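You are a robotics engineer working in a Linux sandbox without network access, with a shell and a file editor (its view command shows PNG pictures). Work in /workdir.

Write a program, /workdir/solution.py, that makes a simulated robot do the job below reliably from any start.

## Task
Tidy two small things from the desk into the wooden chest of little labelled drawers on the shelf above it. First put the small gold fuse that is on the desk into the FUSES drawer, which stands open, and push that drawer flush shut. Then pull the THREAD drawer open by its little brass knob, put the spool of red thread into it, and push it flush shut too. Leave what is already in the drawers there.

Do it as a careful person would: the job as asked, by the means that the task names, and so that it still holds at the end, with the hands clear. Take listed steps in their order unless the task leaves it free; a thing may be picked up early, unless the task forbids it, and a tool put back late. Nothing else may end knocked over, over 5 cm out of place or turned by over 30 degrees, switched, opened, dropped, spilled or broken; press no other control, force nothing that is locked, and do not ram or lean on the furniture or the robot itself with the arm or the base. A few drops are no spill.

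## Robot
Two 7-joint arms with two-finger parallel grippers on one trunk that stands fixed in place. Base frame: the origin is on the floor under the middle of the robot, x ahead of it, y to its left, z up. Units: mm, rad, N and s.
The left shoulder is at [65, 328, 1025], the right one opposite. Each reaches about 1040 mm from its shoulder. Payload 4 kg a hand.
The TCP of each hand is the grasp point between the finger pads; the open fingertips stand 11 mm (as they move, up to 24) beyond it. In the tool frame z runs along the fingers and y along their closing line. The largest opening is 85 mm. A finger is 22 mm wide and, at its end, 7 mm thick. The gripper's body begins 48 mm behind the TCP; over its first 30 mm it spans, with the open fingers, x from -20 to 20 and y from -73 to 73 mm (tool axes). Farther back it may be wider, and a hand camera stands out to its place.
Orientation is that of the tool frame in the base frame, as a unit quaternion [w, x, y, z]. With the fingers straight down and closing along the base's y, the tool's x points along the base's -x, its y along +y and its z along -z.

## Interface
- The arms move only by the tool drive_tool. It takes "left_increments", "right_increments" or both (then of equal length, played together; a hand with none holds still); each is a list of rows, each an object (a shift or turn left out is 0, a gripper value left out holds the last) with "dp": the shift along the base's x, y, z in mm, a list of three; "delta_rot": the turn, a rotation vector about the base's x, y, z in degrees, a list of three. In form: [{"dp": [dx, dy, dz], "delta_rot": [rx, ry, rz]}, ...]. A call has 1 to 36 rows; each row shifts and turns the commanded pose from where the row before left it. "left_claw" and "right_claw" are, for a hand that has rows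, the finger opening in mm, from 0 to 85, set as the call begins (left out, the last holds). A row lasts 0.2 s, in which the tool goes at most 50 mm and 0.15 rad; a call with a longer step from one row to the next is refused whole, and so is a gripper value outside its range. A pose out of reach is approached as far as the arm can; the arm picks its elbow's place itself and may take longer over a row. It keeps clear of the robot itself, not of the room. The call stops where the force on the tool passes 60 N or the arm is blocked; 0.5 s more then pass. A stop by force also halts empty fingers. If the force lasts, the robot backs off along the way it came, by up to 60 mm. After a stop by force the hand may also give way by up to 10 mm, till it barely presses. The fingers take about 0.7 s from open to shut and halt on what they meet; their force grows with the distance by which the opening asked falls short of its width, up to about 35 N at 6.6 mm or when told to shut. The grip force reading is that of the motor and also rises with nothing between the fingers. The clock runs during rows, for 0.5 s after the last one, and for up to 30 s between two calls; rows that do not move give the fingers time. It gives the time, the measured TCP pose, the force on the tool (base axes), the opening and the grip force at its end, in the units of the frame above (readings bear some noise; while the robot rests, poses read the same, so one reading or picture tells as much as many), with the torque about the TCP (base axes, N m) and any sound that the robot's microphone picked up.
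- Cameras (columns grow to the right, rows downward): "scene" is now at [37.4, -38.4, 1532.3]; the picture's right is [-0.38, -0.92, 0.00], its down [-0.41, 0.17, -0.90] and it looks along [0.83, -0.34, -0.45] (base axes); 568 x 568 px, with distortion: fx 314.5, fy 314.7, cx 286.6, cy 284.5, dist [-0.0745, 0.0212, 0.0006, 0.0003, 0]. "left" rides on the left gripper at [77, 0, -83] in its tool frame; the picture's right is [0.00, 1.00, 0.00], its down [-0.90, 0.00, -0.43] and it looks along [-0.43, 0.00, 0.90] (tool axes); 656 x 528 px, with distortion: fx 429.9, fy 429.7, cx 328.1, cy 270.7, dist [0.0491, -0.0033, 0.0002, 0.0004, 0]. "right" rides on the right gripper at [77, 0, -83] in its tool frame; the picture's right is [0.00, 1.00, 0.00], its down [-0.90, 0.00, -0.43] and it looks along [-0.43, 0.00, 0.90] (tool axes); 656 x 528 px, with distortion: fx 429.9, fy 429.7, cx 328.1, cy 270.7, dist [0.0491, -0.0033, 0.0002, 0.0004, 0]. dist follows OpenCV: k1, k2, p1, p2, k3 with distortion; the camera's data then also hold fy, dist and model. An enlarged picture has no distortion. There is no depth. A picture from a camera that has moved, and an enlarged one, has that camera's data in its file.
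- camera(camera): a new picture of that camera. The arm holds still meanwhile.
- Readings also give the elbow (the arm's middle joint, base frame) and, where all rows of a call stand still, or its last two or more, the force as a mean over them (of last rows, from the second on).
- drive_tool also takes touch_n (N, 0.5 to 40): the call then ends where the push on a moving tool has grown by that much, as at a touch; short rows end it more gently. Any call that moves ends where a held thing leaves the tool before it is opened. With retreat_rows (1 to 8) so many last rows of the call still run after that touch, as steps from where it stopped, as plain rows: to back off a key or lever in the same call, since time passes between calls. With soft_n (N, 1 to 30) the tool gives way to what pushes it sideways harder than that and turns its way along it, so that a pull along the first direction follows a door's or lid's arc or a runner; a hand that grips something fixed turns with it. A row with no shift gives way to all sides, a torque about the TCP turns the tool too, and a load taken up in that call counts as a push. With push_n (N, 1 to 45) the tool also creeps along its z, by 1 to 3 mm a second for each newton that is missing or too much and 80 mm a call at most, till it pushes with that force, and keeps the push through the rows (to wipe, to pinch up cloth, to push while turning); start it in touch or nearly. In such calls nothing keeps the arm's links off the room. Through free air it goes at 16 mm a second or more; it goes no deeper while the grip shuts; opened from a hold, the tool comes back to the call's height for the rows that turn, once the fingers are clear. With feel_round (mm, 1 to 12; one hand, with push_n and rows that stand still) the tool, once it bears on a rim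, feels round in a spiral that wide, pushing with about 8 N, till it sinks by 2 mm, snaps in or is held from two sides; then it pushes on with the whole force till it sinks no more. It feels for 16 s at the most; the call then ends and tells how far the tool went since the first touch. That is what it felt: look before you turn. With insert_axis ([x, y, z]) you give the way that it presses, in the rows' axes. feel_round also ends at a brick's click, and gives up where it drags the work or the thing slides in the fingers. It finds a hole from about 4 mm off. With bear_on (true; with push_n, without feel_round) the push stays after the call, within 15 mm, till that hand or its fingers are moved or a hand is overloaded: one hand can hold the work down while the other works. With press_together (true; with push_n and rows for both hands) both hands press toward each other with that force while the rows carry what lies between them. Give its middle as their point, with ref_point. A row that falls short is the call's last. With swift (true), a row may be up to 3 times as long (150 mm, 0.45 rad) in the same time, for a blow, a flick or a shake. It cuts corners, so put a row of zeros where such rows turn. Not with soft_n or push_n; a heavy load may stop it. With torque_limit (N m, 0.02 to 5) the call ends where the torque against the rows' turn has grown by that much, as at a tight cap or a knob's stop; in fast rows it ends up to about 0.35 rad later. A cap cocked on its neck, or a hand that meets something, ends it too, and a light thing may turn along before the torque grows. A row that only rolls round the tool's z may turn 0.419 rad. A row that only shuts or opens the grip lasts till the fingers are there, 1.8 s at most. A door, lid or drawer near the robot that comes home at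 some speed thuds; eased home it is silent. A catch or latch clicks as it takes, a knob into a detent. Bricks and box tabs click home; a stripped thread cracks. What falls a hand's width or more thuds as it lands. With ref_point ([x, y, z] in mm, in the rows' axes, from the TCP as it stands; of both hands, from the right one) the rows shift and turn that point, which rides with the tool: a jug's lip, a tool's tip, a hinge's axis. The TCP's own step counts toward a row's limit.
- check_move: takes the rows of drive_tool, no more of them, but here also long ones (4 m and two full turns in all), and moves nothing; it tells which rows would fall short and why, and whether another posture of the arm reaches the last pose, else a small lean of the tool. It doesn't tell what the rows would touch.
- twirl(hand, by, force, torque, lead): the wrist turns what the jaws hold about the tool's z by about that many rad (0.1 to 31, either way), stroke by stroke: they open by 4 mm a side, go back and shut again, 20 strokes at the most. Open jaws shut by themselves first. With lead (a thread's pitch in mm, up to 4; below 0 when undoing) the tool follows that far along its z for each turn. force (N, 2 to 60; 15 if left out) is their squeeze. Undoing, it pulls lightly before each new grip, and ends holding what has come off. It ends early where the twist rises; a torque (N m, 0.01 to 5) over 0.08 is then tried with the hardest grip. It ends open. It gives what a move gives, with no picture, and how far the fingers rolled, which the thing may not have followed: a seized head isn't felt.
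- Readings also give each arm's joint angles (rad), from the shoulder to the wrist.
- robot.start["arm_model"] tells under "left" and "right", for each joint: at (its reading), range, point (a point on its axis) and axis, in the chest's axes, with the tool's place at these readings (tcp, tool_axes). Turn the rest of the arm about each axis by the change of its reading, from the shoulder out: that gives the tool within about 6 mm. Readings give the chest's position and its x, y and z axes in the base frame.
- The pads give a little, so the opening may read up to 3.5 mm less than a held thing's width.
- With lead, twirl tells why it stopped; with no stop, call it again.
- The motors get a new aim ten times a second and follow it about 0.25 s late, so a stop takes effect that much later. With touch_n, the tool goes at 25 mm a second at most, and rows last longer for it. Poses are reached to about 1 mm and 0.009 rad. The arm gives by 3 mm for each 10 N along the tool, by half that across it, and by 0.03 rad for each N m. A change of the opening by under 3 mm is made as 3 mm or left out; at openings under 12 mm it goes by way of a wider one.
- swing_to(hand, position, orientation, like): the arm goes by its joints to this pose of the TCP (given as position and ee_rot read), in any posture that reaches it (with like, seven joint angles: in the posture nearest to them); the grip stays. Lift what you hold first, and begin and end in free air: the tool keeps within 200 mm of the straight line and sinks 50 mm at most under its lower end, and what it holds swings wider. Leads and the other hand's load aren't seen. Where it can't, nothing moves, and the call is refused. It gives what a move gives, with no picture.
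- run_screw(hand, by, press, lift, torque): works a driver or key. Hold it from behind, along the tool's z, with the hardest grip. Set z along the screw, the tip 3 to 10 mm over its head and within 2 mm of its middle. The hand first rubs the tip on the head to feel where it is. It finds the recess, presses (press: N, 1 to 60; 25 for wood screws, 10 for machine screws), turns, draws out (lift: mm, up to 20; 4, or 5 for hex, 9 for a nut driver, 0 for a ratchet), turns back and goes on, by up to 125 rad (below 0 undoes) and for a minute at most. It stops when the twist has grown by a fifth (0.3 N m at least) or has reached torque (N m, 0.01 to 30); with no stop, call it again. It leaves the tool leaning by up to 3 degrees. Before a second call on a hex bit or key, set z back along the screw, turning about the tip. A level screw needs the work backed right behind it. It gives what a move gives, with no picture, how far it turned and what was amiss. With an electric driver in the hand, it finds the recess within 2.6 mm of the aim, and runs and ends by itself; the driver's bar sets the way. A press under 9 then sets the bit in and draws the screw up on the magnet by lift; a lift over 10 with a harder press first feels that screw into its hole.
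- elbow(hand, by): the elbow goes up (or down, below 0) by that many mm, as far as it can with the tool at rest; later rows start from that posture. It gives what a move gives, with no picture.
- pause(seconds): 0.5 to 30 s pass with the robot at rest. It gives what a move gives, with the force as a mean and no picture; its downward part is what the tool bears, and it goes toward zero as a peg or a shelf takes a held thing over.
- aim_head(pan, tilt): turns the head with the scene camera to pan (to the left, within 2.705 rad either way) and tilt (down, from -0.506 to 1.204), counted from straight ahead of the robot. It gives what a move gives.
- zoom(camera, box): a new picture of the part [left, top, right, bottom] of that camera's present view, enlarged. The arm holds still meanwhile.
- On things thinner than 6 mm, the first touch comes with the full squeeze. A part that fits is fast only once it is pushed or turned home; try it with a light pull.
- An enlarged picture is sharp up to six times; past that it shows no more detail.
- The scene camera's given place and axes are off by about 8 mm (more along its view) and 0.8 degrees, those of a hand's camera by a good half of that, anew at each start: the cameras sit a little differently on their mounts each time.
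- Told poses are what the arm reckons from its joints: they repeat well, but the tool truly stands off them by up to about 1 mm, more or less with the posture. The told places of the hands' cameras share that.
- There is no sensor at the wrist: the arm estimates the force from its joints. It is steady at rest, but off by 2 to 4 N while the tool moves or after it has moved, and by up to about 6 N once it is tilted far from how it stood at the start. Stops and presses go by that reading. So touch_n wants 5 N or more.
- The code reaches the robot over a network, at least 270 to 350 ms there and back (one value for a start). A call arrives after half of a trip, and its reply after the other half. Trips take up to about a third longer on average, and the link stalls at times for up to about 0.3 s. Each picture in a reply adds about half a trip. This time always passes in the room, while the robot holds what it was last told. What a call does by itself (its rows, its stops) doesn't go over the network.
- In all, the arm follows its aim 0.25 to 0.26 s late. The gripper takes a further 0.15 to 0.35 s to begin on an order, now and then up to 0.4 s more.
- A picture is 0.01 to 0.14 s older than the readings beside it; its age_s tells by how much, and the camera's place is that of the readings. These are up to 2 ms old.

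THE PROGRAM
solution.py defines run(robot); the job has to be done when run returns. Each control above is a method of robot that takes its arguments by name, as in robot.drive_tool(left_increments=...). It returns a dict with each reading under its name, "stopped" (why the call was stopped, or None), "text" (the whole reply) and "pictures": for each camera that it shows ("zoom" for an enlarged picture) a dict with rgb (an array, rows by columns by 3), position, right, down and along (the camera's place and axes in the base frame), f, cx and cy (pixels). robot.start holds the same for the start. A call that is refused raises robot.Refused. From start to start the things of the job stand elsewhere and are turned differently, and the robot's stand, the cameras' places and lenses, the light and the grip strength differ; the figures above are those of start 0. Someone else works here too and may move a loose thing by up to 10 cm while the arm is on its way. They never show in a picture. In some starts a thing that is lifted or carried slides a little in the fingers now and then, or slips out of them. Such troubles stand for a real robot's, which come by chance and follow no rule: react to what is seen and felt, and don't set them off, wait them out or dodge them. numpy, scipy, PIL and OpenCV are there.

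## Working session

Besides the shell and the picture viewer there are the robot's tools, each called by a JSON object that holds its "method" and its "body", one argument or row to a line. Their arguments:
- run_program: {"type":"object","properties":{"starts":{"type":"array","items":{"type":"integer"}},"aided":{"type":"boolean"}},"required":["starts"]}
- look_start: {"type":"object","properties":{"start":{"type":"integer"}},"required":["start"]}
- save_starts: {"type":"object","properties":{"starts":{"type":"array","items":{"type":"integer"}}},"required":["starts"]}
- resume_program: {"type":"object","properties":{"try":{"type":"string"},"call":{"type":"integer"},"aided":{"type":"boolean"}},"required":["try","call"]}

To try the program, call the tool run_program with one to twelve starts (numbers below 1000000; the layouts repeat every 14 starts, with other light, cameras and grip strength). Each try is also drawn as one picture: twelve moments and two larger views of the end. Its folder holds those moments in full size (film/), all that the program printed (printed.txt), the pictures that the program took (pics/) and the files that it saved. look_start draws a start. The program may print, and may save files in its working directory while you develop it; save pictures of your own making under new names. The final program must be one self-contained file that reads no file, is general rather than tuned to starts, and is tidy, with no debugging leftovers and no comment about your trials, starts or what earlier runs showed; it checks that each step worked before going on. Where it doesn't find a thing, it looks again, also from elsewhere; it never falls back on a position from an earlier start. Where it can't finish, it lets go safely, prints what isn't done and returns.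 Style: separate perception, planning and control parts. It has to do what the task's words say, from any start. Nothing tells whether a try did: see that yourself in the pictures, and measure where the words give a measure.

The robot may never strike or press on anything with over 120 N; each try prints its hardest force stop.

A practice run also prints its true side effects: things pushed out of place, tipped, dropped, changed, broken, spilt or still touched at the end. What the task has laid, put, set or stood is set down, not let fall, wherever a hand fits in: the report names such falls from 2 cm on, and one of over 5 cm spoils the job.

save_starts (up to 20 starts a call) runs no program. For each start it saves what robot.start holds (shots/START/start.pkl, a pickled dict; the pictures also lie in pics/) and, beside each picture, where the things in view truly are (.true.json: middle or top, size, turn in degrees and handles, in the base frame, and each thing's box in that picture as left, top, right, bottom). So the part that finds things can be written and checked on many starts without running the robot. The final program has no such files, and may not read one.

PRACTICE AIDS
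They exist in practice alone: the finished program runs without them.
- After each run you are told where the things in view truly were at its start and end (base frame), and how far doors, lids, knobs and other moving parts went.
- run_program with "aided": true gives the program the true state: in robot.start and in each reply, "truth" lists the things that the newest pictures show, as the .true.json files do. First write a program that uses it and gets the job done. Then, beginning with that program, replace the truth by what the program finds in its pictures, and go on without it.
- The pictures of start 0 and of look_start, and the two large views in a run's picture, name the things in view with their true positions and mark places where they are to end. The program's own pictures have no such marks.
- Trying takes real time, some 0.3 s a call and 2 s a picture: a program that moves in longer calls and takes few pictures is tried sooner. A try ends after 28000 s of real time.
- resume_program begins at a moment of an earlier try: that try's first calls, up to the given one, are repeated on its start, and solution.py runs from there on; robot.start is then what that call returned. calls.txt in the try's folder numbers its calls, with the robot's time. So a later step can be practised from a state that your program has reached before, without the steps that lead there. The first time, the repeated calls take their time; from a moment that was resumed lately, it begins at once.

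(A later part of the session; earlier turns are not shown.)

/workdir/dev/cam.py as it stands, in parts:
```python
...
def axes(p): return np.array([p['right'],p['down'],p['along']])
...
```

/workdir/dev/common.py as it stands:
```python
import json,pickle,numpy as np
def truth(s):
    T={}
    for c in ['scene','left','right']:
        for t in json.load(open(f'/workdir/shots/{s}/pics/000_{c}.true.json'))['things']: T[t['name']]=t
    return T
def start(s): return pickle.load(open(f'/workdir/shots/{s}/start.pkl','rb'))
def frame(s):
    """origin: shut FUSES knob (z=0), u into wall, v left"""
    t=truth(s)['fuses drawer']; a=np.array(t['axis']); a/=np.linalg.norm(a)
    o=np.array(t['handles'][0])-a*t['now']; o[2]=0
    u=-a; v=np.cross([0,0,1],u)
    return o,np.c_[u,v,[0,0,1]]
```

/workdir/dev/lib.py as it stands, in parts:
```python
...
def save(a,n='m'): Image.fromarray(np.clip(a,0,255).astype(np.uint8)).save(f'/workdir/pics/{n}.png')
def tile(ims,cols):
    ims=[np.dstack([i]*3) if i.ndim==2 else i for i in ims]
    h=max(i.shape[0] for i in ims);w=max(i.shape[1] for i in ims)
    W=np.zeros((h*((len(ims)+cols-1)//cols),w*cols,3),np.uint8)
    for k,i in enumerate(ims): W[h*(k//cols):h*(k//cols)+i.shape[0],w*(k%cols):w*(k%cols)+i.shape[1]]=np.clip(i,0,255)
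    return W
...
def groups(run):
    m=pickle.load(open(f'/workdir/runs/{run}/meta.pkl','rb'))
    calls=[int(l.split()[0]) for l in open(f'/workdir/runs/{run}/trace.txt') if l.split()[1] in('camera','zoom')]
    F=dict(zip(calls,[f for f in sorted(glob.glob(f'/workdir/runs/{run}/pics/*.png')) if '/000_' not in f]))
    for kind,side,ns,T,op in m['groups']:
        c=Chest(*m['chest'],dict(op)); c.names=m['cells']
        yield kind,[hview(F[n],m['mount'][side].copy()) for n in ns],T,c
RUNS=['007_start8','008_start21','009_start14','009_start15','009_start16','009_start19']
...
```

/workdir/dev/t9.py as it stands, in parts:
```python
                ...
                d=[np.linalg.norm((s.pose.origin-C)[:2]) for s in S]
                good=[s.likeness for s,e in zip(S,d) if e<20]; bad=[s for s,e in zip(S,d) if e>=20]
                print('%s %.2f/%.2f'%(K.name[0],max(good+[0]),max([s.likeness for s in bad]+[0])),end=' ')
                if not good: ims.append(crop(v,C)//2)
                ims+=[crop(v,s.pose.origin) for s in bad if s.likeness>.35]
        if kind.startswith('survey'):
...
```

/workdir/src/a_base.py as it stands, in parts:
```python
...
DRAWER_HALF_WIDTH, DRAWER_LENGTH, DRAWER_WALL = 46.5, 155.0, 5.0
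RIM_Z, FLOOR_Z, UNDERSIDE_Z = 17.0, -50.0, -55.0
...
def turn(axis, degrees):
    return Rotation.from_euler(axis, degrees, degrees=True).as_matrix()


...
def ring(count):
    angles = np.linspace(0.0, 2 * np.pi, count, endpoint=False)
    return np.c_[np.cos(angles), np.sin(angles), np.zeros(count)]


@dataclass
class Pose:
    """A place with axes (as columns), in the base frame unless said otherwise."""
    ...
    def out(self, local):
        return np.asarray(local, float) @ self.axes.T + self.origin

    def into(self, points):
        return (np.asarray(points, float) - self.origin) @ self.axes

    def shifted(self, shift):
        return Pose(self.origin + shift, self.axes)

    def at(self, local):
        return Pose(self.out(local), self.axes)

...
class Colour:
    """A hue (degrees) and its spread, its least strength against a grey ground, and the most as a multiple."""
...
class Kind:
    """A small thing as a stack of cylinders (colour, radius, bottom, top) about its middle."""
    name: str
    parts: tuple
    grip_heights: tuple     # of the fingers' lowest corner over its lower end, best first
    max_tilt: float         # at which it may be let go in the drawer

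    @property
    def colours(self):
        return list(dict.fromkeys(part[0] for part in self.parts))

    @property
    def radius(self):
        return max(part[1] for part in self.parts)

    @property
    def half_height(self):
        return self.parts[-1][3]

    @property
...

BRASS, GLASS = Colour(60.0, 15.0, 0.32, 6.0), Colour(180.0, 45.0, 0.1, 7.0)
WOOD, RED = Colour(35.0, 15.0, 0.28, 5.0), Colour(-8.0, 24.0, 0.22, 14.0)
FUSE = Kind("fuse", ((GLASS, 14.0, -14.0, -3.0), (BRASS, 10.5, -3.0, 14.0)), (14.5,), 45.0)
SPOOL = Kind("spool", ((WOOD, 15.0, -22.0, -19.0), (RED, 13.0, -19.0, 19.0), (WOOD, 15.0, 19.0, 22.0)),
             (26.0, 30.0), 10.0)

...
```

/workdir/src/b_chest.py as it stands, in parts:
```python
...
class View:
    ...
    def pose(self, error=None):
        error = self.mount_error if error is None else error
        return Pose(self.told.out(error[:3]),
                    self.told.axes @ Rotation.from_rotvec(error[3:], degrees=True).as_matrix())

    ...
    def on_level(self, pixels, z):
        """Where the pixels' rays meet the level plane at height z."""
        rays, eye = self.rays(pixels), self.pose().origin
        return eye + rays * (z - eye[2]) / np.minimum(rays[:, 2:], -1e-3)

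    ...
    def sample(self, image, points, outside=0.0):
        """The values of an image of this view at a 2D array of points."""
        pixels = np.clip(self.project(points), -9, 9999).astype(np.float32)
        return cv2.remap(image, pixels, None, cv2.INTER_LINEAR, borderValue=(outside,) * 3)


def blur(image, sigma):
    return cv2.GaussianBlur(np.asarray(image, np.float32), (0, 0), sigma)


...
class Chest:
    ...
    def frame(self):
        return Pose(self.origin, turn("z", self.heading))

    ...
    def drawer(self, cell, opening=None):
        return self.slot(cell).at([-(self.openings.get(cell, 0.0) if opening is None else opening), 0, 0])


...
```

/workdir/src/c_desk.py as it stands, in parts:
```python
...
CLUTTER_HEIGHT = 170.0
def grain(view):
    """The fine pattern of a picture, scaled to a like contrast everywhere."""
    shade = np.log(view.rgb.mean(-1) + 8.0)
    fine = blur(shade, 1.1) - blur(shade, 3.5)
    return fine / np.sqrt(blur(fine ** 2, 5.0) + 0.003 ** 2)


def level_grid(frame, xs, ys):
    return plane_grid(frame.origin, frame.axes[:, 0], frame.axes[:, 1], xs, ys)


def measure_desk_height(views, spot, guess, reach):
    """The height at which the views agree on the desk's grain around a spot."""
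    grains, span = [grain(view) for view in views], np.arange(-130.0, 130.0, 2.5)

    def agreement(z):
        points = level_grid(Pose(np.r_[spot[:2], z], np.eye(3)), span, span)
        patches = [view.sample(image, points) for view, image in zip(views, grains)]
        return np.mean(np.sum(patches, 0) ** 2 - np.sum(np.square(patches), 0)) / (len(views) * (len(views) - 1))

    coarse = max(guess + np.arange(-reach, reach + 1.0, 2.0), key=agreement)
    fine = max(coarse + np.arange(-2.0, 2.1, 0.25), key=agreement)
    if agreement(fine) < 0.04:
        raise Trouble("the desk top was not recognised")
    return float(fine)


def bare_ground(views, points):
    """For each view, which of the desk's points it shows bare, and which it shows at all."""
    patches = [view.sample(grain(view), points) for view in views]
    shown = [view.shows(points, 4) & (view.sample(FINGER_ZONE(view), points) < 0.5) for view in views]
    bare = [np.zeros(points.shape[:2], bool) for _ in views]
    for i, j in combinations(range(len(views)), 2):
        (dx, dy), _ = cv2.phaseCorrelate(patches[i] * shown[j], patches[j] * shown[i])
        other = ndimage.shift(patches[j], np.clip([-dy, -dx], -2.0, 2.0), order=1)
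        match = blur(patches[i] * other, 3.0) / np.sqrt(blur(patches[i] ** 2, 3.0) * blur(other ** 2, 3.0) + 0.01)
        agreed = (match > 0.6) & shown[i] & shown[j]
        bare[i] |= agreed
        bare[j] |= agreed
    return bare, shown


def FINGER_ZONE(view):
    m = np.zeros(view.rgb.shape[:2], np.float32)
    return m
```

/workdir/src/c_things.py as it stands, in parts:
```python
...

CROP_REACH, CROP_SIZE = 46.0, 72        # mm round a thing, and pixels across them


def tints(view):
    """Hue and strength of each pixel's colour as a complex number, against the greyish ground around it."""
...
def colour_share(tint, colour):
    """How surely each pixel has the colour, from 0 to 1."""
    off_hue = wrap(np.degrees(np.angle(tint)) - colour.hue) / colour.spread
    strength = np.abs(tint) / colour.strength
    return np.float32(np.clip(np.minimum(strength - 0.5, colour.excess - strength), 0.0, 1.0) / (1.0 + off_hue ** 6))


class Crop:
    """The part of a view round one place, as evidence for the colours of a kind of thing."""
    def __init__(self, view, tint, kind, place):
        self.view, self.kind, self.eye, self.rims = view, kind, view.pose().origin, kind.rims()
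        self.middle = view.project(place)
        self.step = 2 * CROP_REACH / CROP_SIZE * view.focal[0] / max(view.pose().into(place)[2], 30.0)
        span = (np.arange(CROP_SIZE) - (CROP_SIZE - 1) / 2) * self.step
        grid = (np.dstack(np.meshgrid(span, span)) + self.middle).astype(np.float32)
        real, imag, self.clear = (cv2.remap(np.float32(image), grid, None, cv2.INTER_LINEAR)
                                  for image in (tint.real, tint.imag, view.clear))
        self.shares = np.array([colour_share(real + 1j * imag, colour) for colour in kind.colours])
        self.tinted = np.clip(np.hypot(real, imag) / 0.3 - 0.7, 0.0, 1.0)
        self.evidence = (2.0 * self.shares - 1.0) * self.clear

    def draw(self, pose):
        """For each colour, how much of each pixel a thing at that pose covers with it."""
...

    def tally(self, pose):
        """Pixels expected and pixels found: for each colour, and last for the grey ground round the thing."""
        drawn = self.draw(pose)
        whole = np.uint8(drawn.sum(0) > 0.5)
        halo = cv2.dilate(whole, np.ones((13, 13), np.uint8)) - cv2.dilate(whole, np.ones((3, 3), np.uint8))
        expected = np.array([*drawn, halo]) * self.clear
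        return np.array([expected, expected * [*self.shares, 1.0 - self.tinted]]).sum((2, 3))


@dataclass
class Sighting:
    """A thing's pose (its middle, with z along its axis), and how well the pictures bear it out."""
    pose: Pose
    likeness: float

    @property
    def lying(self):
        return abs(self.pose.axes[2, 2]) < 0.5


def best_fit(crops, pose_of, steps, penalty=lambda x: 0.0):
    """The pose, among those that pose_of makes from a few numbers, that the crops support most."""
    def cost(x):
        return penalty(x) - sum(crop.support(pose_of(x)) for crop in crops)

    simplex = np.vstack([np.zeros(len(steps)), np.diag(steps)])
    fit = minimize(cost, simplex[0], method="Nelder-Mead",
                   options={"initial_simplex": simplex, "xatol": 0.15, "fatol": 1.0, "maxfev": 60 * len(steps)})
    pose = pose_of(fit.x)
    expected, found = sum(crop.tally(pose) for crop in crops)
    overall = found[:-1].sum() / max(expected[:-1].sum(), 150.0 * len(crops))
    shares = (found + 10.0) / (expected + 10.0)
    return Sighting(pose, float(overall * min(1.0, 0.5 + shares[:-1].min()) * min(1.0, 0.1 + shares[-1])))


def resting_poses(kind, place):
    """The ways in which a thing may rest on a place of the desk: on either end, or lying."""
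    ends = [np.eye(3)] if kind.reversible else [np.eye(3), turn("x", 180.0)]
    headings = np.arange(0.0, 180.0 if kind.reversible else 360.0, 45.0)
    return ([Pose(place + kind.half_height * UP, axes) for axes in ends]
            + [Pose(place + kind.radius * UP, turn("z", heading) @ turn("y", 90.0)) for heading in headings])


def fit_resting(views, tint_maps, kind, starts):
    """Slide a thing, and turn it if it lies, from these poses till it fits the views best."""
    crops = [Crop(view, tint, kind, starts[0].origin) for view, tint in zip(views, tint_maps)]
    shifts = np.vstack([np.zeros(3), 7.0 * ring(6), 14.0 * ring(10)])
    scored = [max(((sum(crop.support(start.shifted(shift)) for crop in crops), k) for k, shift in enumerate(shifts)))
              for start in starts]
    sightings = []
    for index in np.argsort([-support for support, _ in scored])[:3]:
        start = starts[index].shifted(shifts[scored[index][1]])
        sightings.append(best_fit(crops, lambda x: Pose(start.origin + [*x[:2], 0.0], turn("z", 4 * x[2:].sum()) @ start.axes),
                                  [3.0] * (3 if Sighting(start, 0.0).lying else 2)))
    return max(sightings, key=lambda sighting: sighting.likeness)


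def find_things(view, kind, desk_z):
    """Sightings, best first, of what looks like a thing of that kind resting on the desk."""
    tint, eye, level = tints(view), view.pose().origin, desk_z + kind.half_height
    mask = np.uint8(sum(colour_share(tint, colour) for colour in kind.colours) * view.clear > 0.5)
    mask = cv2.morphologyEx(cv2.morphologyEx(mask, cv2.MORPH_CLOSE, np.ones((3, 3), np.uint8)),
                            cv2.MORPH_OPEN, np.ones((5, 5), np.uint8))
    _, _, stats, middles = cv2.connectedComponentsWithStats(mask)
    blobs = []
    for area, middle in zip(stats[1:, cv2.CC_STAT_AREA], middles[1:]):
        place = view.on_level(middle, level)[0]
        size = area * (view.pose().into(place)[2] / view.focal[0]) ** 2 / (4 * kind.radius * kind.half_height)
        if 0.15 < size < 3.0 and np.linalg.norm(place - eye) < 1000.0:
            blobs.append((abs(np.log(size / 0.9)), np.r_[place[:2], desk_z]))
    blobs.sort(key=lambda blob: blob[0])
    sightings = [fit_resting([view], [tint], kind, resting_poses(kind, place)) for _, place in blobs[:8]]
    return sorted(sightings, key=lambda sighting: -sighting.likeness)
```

View /workdir/pics/m.png

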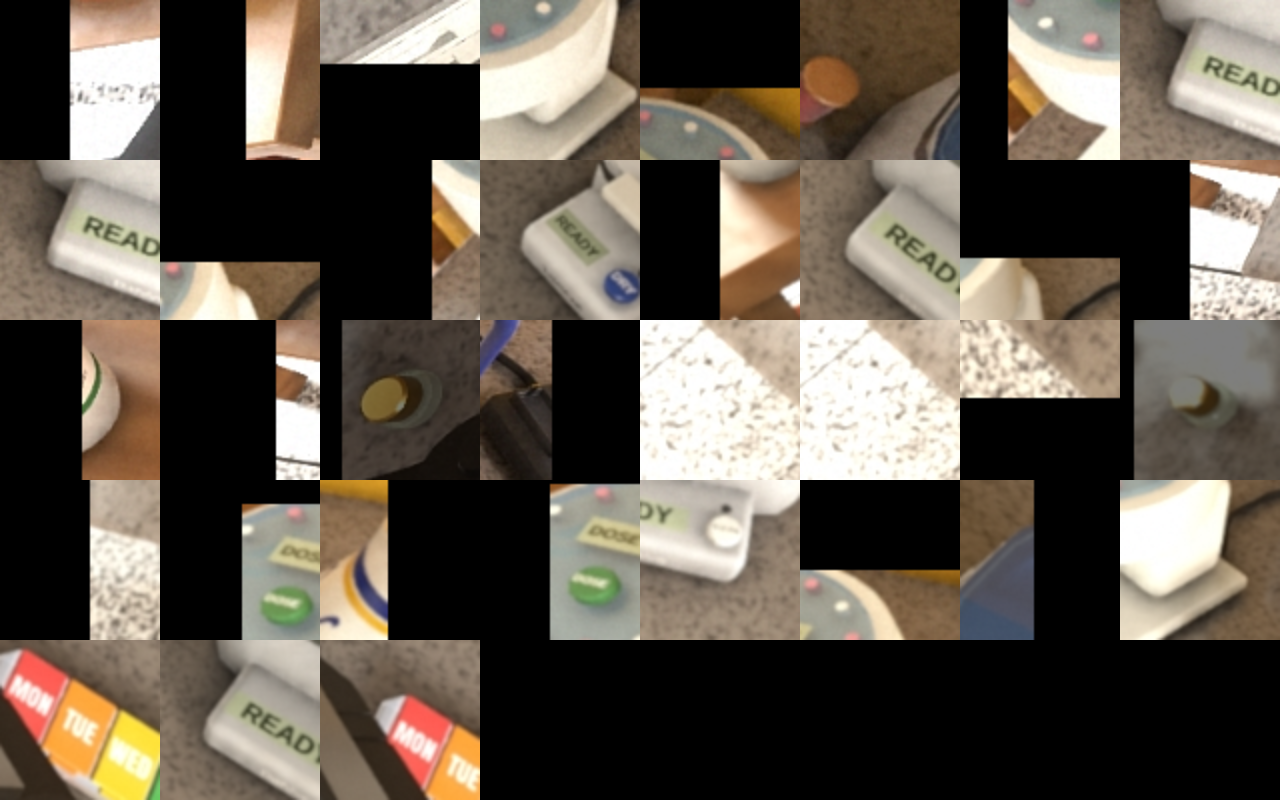

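```bash
cd /workdir && python3 - <<'E'
s=open('src/c_things.py').read()
s=s.replace('''        real, imag, self.clear = (cv2.remap(np.float32(image), grid, None, cv2.INTER_LINEAR)
                                  for image in (tint.real, tint.imag, view.clear))
''','''        real, imag, self.clear = (cv2.remap(np.float32(image), grid, None, cv2.INTER_LINEAR)
                                  for image in (tint.real, tint.imag, view.clear * (view.rgb[..., 2] < GLARE)))
''').replace("pixels across them\n","pixels across them\nGLARE = 240\n")
a=s.index("    def tally"); b=s.index("@dataclass\nclass Sighting")
s=s[:a]+'''    def tally(self, pose):
        """Pixels covered, of these visible, and of these as expected: by colour, and last for the grey ground."""
        drawn = self.draw(pose)
        whole = np.uint8(drawn.sum(0) > 0.5)
        halo = cv2.dilate(whole, np.ones((13, 13), np.uint8)) - cv2.dilate(whole, np.ones((3, 3), np.uint8))
        covered = np.array([*drawn, halo])
        visible = covered * self.clear
        return np.array([covered, visible, visible * [*self.shares, 1.0 - self.tinted]]).sum((2, 3))


'''+s[b:]
s=s.replace('''    """A thing's pose (its middle, with z along its axis), and how well the pictures bear it out."""
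    pose: Pose
    likeness: float
''','''    """A thing's pose (its middle, with z along its axis), and how well the pictures bear it out."""
    pose: Pose
    likeness: float     # of what is seen of it, from 0 to 1
    promise: float      # the likeness, lessened where it is partly hidden or shows little of its own colour
''')
s=s.replace('''    @property
    def lying(self):
        return abs(self.pose.axes[2, 2]) < 0.5

''','').replace('''

def best_fit(''','''
def is_lying(pose):
    return abs(pose.axes[2, 2]) < 0.5


def best_fit(''')
a=s.index("    expected, found = sum"); b=s.index("def resting_poses")
s=s[:a]+'''    covered, visible, found = sum(crop.tally(pose) for crop in crops)
    shares, area = (found + 10.0) / (visible + 10.0), max(visible[:-1].sum(), 120.0 * len(crops))
    likeness = found[:-1].sum() / area * min(1.0, 0.5 + shares[:-1].min()) * min(1.0, 0.1 + shares[-1])
    telling = found[crops[0].kind.colours.index(crops[0].kind.own_colour)] / area
    return Sighting(pose, likeness, likeness * visible.sum() / covered.sum() * min(1.0, 0.5 + 3.0 * telling))


'''+s[b:]
a=s.index("def fit_resting")
s=s[:a]+'''def fit_resting(views, tint_maps, kind, starts):
    """Slide a thing, and turn it if it lies, from these poses till it fits the views best."""
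    crops = [Crop(view, tint, kind, starts[0].origin) for view, tint in zip(views, tint_maps)]
    shifts = np.vstack([np.zeros(3), 7.0 * ring(6), 14.0 * ring(10)])

    def support(pose):
        return sum(crop.support(pose) for crop in crops)

    def refine(start):
        return best_fit(crops, lambda x: Pose(start.origin + [*x[:2], 0.0], turn("z", 4.0 * x[2:].sum()) @ start.axes),
                        [3.0] * (3 if is_lying(start) else 2))

    starts = [max((start.shifted(shift) for shift in shifts), key=support) for start in starts]
    return max(map(refine, sorted(starts, key=support)[-3:]), key=lambda sighting: support(sighting.pose))


def find_things(view, kind, desk_z):
    """Sightings, best first, of what looks like a thing of that kind resting on the desk."""
    tint, sightings = tints(view), []
    for colour in kind.colours:
        mask = cv2.morphologyEx(np.uint8(colour_share(tint, colour) * view.clear > 0.5), cv2.MORPH_OPEN,
                                np.ones((3, 3), np.uint8))
        _, _, stats, middles = cv2.connectedComponentsWithStats(mask)
        places = view.on_level(middles, desk_z + kind.half_height)
        depths = view.pose().into(places)[:, 2]
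        sizes = stats[:, cv2.CC_STAT_AREA] * (depths / view.focal[0]) ** 2 / (4 * kind.radius * kind.half_height)
        likely = [k for k in range(1, len(sizes)) if 0.08 < sizes[k] < 2.0 and depths[k] < 1000.0]
        for k in sorted(likely, key=lambda k: abs(np.log(sizes[k] / 0.5)))[:8]:
            sightings.append(fit_resting([view], [tint], kind, resting_poses(kind, np.r_[places[k, :2], desk_z])))
    return sorted(sightings, key=lambda sighting: -sighting.promise)


def fit_held(view, kind, tool, expected):
    """Where a held thing sits: it may have slid along the pads and swung between them."""
    def pose_of(x):
        return Pose(tool.out(expected.origin + [x[0], x[1], x[2]]), tool.axes @ turn("y", 2.0 * x[3]) @ expected.axes)

    crop = Crop(view, tints(view), kind, tool.out(expected.origin))
    return best_fit([crop], pose_of, [2.0, 1.0, 2.0, 2.0], lambda x: np.sum(np.square(x * [0.7, 2.0, 0.7, 1.5])))


def standing_spools(view, drawer, least=0.5):
    """Places (x, y in the drawer's frame) of the spools that stand in an open drawer, by their pale tops."""
    step, radius, top = 1.0, SPOOL.radius, FLOOR_Z + 2 * SPOOL.half_height
    inner = DRAWER_HALF_WIDTH - DRAWER_WALL
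    xs, ys = np.arange(-10.0, 130.0, step), np.arange(-inner - 8.0, inner + 8.5, step)
    shade = view.sample(np.log(blur(view.rgb[..., 0], 1.0) + 10.0), level_grid(drawer.at([0, 0, top]), xs, ys))
    round_ = ring(36)[:, :2]
    middles = np.dstack(np.meshgrid(xs, ys, indexing="ij")).reshape(-1, 2)
    middles = middles[(middles[:, 0] > DRAWER_WALL + radius - 2) & (middles[:, 0] < 112.0)
                      & (np.abs(middles[:, 1]) < inner - radius + 2)]

    def circles(r):
        return ndimage.map_coordinates(shade, ((middles[:, None] + r * round_ - [xs[0], ys[0]]) / step).T, order=1)

    steps = np.clip((circles(radius - 2.0) - circles(radius + 2.0)) / 0.25, -1.0, 1.0).mean(0)
    found = []
    for k in np.argsort(-steps):
        if steps[k] < least:
            break
        if all(np.linalg.norm(middles[k] - other[:2]) > 1.7 * radius for other in found):
            near = (np.linalg.norm(middles - middles[k], axis=1) < 4.0) & (steps > steps[k] - 0.05)
            found.append(np.r_[middles[near].mean(0), steps[k]])
    return found


'''
open('src/c_things.py','w').write(s)
s=open('src/a_base.py').read()
s=s.replace("Colour(180.0, 45.0, 0.1, 7.0)","Colour(175.0, 35.0, 0.1, 7.0)").replace("    parts: tuple\n","    parts: tuple\n    own_colour: Colour      # which tells it from its neighbours\n").replace("14.0)), (14.5,)","14.0)), BRASS, (14.5,)").replace("             (26.0, 30.0), 10.0)","             RED, (26.0, 30.0), 10.0)")
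open('src/a_base.py','w').write(s)
s=open('src/c_desk.py').read()
a=s.index("def bare_ground")
s=s[:a]+'''def bare_ground(views, points):
    """For each view, which of the desk's points it shows, and which of them it shows bare."""
    patches, energies = ([view.sample(image, points) for view, image in zip(views, images)]
                         for images in zip(*map(grain, views)))
    shown = [view.sample(view.clear, points) > 0.99 for view in views]
    bare = [np.zeros(points.shape[:2], bool) for _ in views]
    for i, j in combinations(range(len(views)), 2):
        (dx, dy), _ = cv2.phaseCorrelate(patches[i] * shown[j], patches[j] * shown[i])
        other = ndimage.shift(patches[j], np.clip([-dy, -dx], -2.0, 2.0), order=1)
        match = blur(patches[i] * other, 3.0) / np.sqrt(blur(patches[i] ** 2, 3.0) * blur(other ** 2, 3.0) + 0.01)
        agreed = (match > 0.62) & shown[i] & shown[j]
        if agreed.any():
            for k in (i, j):
                agreed &= energies[k] < 2.6 * np.median(energies[k][agreed])
        agreed = ndimage.binary_opening(agreed, iterations=2)
        bare[i] |= agreed
        bare[j] |= agreed
    return shown, bare


class DeskMap:
    """What stands on the desk round a thing. Space is free where a view shows the desk's grain through it."""

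    STEP, VOXEL = 1.5, 3.0
    XS, YS = np.arange(-300.0, 180.0, STEP), np.arange(-270.0, 270.0, STEP)

    def __init__(self, views, frame, thing_points):
        """The frame lies on the desk under the thing, with x toward the wall."""
        self.frame = frame
        shown, bare = bare_ground(views, level_grid(frame, self.XS, self.YS))
        eyes = [frame.into(view.pose().origin) for view in views]
        self.open_ground = np.any(bare, 0)
        collar = np.zeros(self.open_ground.shape, bool)
        for eye, mask in zip(eyes, bare):
            shadow = np.zeros(mask.shape, np.uint8)
            cells = self.cells_behind(eye, frame.into(thing_points))
            cv2.fillConvexPoly(shadow, cv2.convexHull(cells[:, ::-1].astype(np.int32)), 1)
            mask |= ndimage.binary_dilation(shadow, iterations=5)
            collar |= ndimage.binary_dilation(shadow, iterations=14)
        collar &= ~ndimage.binary_erosion(collar, iterations=6)
        self.stands_free = float(self.open_ground[collar].mean())
        taken = ndimage.binary_opening((np.sum(shown, 0) >= 2) & ~np.any(bare, 0), iterations=1)
        taken[:np.argmax(self.open_ground.sum(1) > 25) + 5] = False     # before the desk's edge
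        self.distances = self.carve(taken, eyes, bare)

    def cells_behind(self, eye, points):
        """The cells of the desk that an eye sees through these points."""
        ground = eye[:2] + (points[:, :2] - eye[:2]) * eye[2] / (eye[2] - points[:, 2:])
        cells = np.round((ground - [self.XS[0], self.YS[0]]) / self.STEP).astype(int)
        return np.clip(cells, 0, [len(self.XS) - 1, len(self.YS) - 1])

    def carve(self, taken, eyes, bare):
        """Raise each taken cell till a view sees past it; gives the distances to what results."""
        columns = np.argwhere(taken[::2, ::2])
        solid = np.zeros((*taken[::2, ::2].shape, int(CLUTTER_HEIGHT / self.VOXEL) + 10), bool)
        solid[0, 0, 0] = True
        for level in range(int(CLUTTER_HEIGHT / self.VOXEL)):
            solid[(*columns.T, level)] = True
            points = np.c_[columns * self.VOXEL + [self.XS[0], self.YS[0]], np.full(len(columns), level * self.VOXEL)]
            columns = columns[~np.any([mask[tuple(self.cells_behind(eye, points).T)]
                                       for eye, mask in zip(eyes, bare)], 0)]
        return ndimage.distance_transform_edt(~solid, sampling=self.VOXEL)

    def gaps(self, points):
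        """The distance of each point from the other things on the desk."""
        index = (self.frame.into(points) - [self.XS[0], self.YS[0], 0.0]) / self.VOXEL
        index[..., 2] = np.maximum(index[..., 2], 0.0)
        return ndimage.map_coordinates(self.distances, np.moveaxis(index, -1, 0), order=1, cval=50.0)

    def roomiest_spot(self):
        """The place on the desk nearby that has the most bare ground about it."""
        room = ndimage.distance_transform_edt(np.pad(self.open_ground, 1), sampling=self.STEP)[1:-1, 1:-1]
        merit = np.minimum(room, 70.0) - 0.05 * np.hypot(*np.meshgrid(self.XS + 150.0, self.YS, indexing="ij"))
        i, j = np.unravel_index(merit.argmax(), merit.shape)
        return self.frame.out([self.XS[i], self.YS[j], 0.0])


'''
s=s.replace('''    """The fine pattern of a picture, scaled to a like contrast everywhere."""''','''    """The fine pattern of a picture, scaled to a like contrast everywhere, and its contrast."""''')
s=s.replace("    return fine / np.sqrt(blur(fine ** 2, 5.0) + 0.003 ** 2)\n","    return fine / np.sqrt(blur(fine ** 2, 5.0) + 0.003 ** 2), np.sqrt(blur(fine ** 2, 3.0))\n").replace("[grain(view) for view in views], np","[grain(view)[0] for view in views], np")
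open('src/c_desk.py','w').write(s)
E
cd dev && sed -i 's/s.likeness for s,e/s.promise for s,e/; s/s.likeness for s in bad/s.promise for s in bad/; s/if s.likeness>.35/if s.promise>.35/' t9.py && python3 t9.py && cat > t7.py <<'E'
from lib import *
import time
ims=[]
for r in RUNS:
    for kind,vs,T,c in groups(r):
        if kind.startswith('survey'):
            C=np.array(T[kind[7:]]['centre']); K=FUSE if 'fuse' in kind else SPOOL; t=time.time()
            D=DeskMap(vs,Pose(np.r_[C[:2],760],c.frame.axes),K.points()+C); print(round(D.stands_free,2),round(time.time()-t,1),end='; ')
            P=level_grid(D.frame,D.XS[::-1],D.YS[::-1]); im=vs[0].sample(vs[0].rgb,P)
            H=((D.distances==0).sum(2)*3.)[::-1,::-1]; H=cv2.resize(H,im.shape[1::-1],interpolation=cv2.INTER_NEAREST)
            col=cv2.applyColorMap(np.uint8(255-H*1.5),cv2.COLORMAP_JET); im=np.where(H[...,None]>0,.35*im+.65*col,im).astype(np.uint8).copy()
            q=D.frame.into(D.roomiest_spot()); cv2.circle(im,(int((D.YS[-1]-q[1])/1.5),int((D.XS[-1]-q[0])/1.5)),5,(0,255,0),-1); ims.append(im)
        if kind.startswith('inside'):
            print('\n',r,kind,[np.round(standing_spools(v,c.drawer(c.names[kind[7:]]),.3),1).tolist() for v in vs[:3]])
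save(tile(ims,4))
E
python3 t7.py
```

```text
start8 f 0.80/0.31 s 0.62/0.20 f 0.77/0.52 s 0.90/0.31 | fuse [ 0.1 -0.4  0.5] 0.91 | spool [ 0.6  0.7 -0.2] 0.89 
start21 f 0.82/0.26 s 0.77/0.47 f 0.39/0.63 s 0.79/0.21 | fuse [ 0.4 -0.4  0.2] 0.82 | spool [0.1 0.  0. ] 0.9 
start14 f 0.84/0.19 s 0.89/0.13 f 0.79/0.21 s 0.86/0.21 | fuse [0.5 1.4 1.2] 0.81 | spool [ 0.9  0.8 -0.2] 0.9 
start15 f 0.82/0.35 s 0.64/nan f 0.00/0.59 s 0.88/0.37 | fuse [ 0.4 -0.3  0.8] 0.83 | spool [ 0.4 -0.2  0.5] 0.89 
start16 f 0.75/0.42 s 0.85/0.35 f 0.35/0.74 s 0.88/0.29 | fuse [ 0.6 -0.4  0. ] 0.8 | spool [ 0.6 -0.  -0.5] 0.87 
start19 f 0.55/0.42 s 0.87/nan f 0.79/0.31 s 0.87/0.26 | fuse [ 1.6 -0.5  0. ] 0.82 | spool [ 1.1 -0.2 -0.5] 0.88 
005_start9/pics/081_right [(array([639.,  45., 775.]), array([0.6, 0.8, 0. ]), np.float32(0.94)), (array([638.,  45., 775.]), array([0.6, 0.8, 0. ]), np.float32(0.94))]
005_start9/pics/072_right [(array([616.,  16., 782.]), array([0., 0., 1.]), np.float32(0.9)), (array([1004.,  -29.,  775.]), array([ 1. , -0.2,  0. ]), np.float32(0.31))]
005_start9/pics/010_left [(array([641.,  99., 774.]), array([0., 0., 1.]), np.float32(0.89)), (array([641.,  99., 774.]), array([0., 0., 1.]), np.float32(0.89))]
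005_start9/pics/010_left [(array([611.,  13., 782.]), array([0., 0., 1.]), np.float32(0.94)), (array([611.,  13., 782.]), array([0., 0., 1.]), np.float32(0.94))]
005_start0/pics/010_right [(array([ 672., -141.,  774.]), array([0., 0., 1.]), np.float32(0.88)), (array([ 672., -142.,  774.]), array([0., 0., 1.]), np.float32(0.88))]

 007_start8 inside FUSES [[[94.2, -4.3, 0.5], [53.9, -5.7, 0.4]], [[88.9, -2.1, 0.5], [49.7, -3.4, 0.5]], [[82.1, 2.0, 0.5], [43.7, 1.2, 0.4]]]
1.0 0.4; 
 007_start8 inside THREAD [[[36.3, 11.0, 1.0], [91.2, -12.2, 1.0], [66.9, -4.6, 0.4]], [[36.3, 11.0, 1.0], [90.7, -12.5, 1.0], [65.1, -12.9, 0.5]], [[37.4, 11.2, 1.0], [90.7, -12.4, 1.0], [57.8, -15.7, 0.5]]]
0.94 0.3; 
 008_start21 inside FUSES [[[94.8, -17.1, 0.4], [57.0, 12.0, 0.4], [94.6, 10.2, 0.4], [52.9, -18.4, 0.4]], [[93.9, -11.6, 0.5], [53.7, -12.9, 0.4], [55.5, 18.0, 0.3], [93.8, 16.6, 0.3]], [[97.6, -20.6, 0.4], [60.1, 5.3, 0.4], [96.8, 4.6, 0.3]]]
1.0 0.3; 
 008_start21 inside THREAD [[[36.5, 11.5, 1.0], [90.1, -11.9, 1.0], [30.0, -19.6, 0.4]], [[36.7, 11.9, 1.0], [89.9, -11.1, 1.0]], [[90.6, -11.9, 1.0], [36.6, 11.8, 1.0], [40.8, -21.6, 0.4]]]
0.84 0.4; 
 009_start14 inside FUSES [[[99.8, 6.5, 0.4], [100.1, -21.4, 0.4], [59.9, 7.1, 0.4]], [[94.9, 4.2, 0.5], [95.2, -21.0, 0.4], [55.8, 4.2, 0.4]], [[89.1, 0.6, 0.5], [50.2, 1.7, 0.4]]]
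0.99 0.3; 
 009_start14 inside THREAD [[[36.2, 11.7, 1.0], [89.7, -12.0, 1.0], [28.8, -19.9, 0.4], [70.6, 14.7, 0.3]], [[35.9, 11.2, 1.0], [90.4, -12.1, 1.0], [41.0, -22.3, 0.4]], [[36.1, 11.3, 1.0], [90.5, -12.0, 1.0], [70.9, 3.2, 0.4], [37.4, -22.1, 0.4]]]
1.0 0.4; 
 009_start15 inside FUSES [[[94.3, -4.3, 0.5], [53.1, -5.2, 0.4], [94.6, 20.3, 0.3]], [[91.8, -18.5, 0.5], [91.5, 9.5, 0.5], [52.3, 10.5, 0.4], [50.7, -19.6, 0.3]], [[88.2, -1.6, 0.5], [47.3, -2.5, 0.4]]]
1.0 0.3; 
 009_start15 inside THREAD [[[37.4, 12.1, 1.0], [91.3, -11.2, 1.0], [67.5, -4.5, 0.4]], [[37.3, 12.3, 1.0], [91.3, -11.2, 1.0], [67.5, -1.5, 0.4], [67.5, 27.5, 0.3]], [[37.8, 11.8, 1.0], [91.6, -11.7, 1.0], [82.0, 27.5, 0.3]]]
1.0 0.3; 
 009_start16 inside FUSES [[[94.7, 10.7, 0.4], [94.7, -17.7, 0.4], [56.5, 11.9, 0.4], [53.9, -19.1, 0.3]], [[95.1, -11.9, 0.5], [53.5, -13.1, 0.4], [55.4, 18.4, 0.4], [94.8, 17.1, 0.3]], [[97.9, 5.4, 0.5], [58.7, 6.5, 0.4], [98.0, -19.9, 0.4]]]
1.0 0.3; 
 009_start16 inside THREAD [[[36.6, 11.9, 1.0], [90.4, -11.8, 1.0], [30.5, -19.2, 0.4], [70.6, 15.2, 0.3]], [[36.6, 12.4, 1.0], [90.1, -11.1, 1.0], [72.5, 20.8, 0.3]], [[36.4, 11.4, 1.0], [90.3, -12.0, 1.0], [40.6, -21.8, 0.4]]]
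0.78 0.3; 
 009_start19 inside FUSES [[[96.0, 10.5, 0.5], [95.4, -18.4, 0.4], [57.8, 11.3, 0.4], [55.3, -19.4, 0.3]]]
1.0 0.3; 
 009_start19 inside THREAD [[[36.4, 11.3, 1.0], [90.9, -12.1, 1.0], [30.2, -20.2, 0.4], [70.2, 13.0, 0.3]], [[36.7, 11.2, 1.0], [90.1, -11.9, 1.0], [71.3, 18.4, 0.4], [38.5, -13.1, 0.3]], [[36.5, 10.9, 1.0], [90.8, -12.7, 1.0], [40.7, -22.1, 0.4]]]
1.0 0.3; sol:708: RuntimeWarning: invalid value encountered in scalar divide
```

View /workdir/pics/m.png

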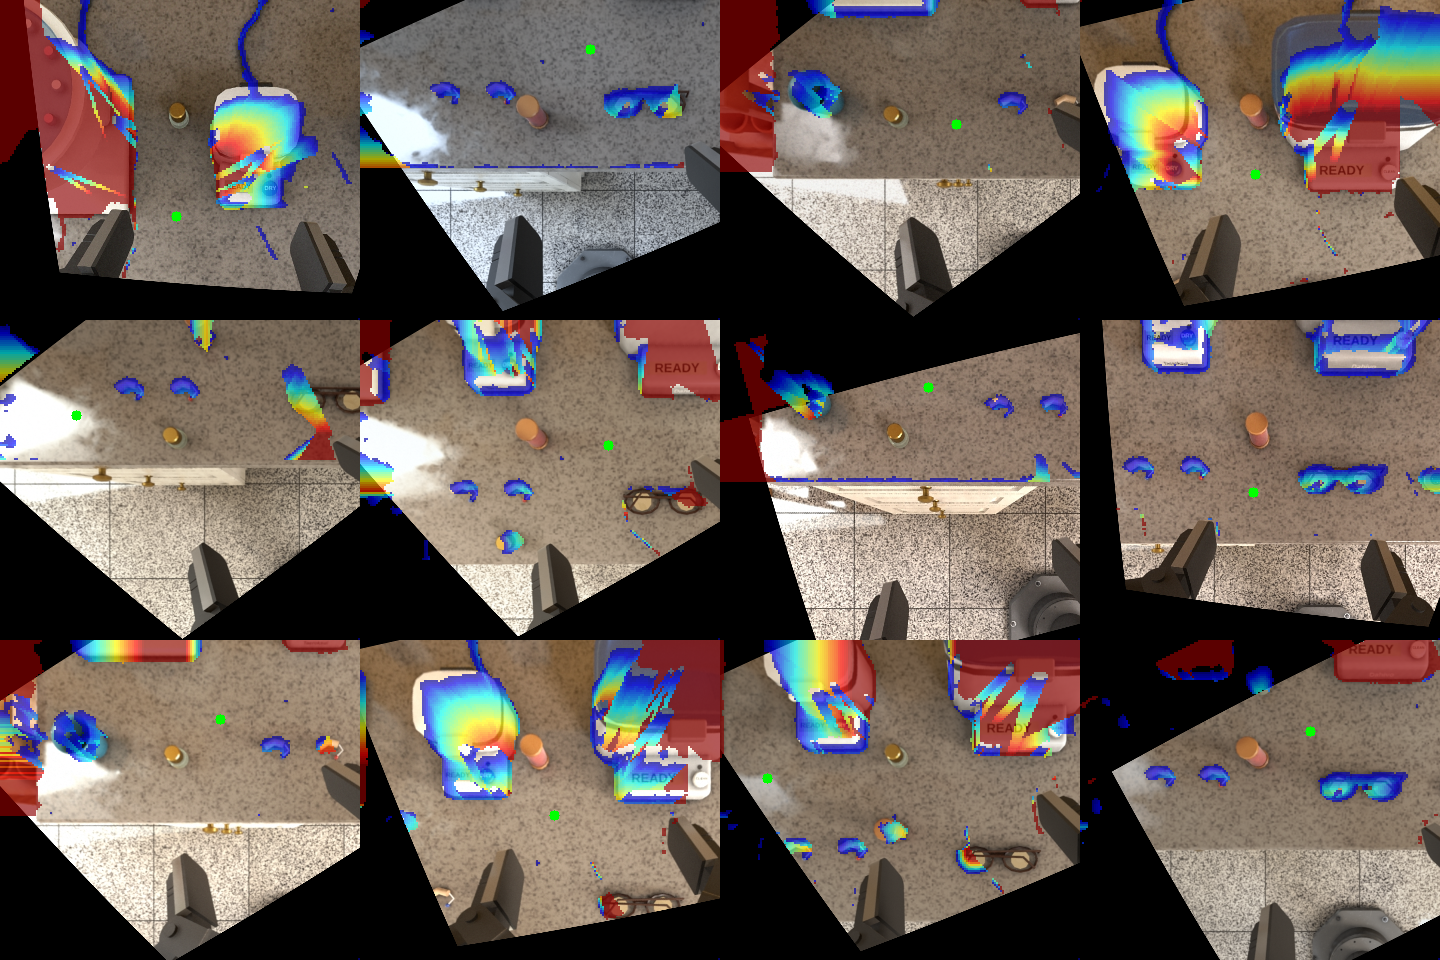

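```bash
cd /workdir && python3 - <<'E'
s=open('src/c_desk.py').read()
s=s.replace('''    shown = [view.sample(view.clear, points) > 0.99 for view in views]
''','''    shown = [ndimage.binary_erosion(view.sample(view.clear, points) > 0.99, iterations=2) for view in views]
''')
s=s.replace('''        if agreed.any():
            for k in (i, j):
                agreed &= energies[k] < 2.6 * np.median(energies[k][agreed])
        agreed = ndimage.binary_opening(agreed, iterations=2)
''','''        for k in (i, j) if agreed.any() else ():
            agreed &= energies[k] < 2.6 * np.median(energies[k][agreed])
        islands = ndimage.label(ndimage.binary_opening(agreed, iterations=3))[0]
        agreed = (islands > 0) & (np.bincount(islands.ravel())[islands] > 500)
''')
s=s.replace('''        taken = ndimage.binary_opening((np.sum(shown, 0) >= 2) & ~np.any(bare, 0), iterations=1)
''','''        well_seen = ndimage.binary_erosion(np.sum(shown, 0) >= 2, iterations=4)
        taken = ndimage.binary_opening(well_seen & ~np.any(bare, 0), iterations=2)
''').replace("> 25) + 5]","> 25) + 8]")
open('src/c_desk.py','w').write(s)
s=open('src/c_things.py').read()
s=s.replace("visible.sum() / covered.sum()","visible.sum() / (covered.sum() + 1.0)")
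s=s.replace("def standing_spools(view, drawer, least=0.5):","def standing_spools(view, drawer):").replace("if steps[k] < least:","if steps[k] < 0.72:").replace("np.linalg.norm(middles[k] - other[:2])","np.linalg.norm(middles[k] - other)").replace("found.append(np.r_[middles[near].mean(0), steps[k]])","found.append(middles[near].mean(0))")
open('src/c_things.py','w').write(s)
E
cd dev && sed -i "/if kind.startswith('inside')/,+1d" t7.py && python3 t7.py
```

```text
1.0 0.5; 0.93 0.3; 1.0 0.4; 0.82 0.4; 0.99 0.3; 1.0 0.4; 1.0 0.3; 1.0 0.3; 1.0 0.3; 0.77 0.4; 1.0 0.4; 1.0 0.3; 
```

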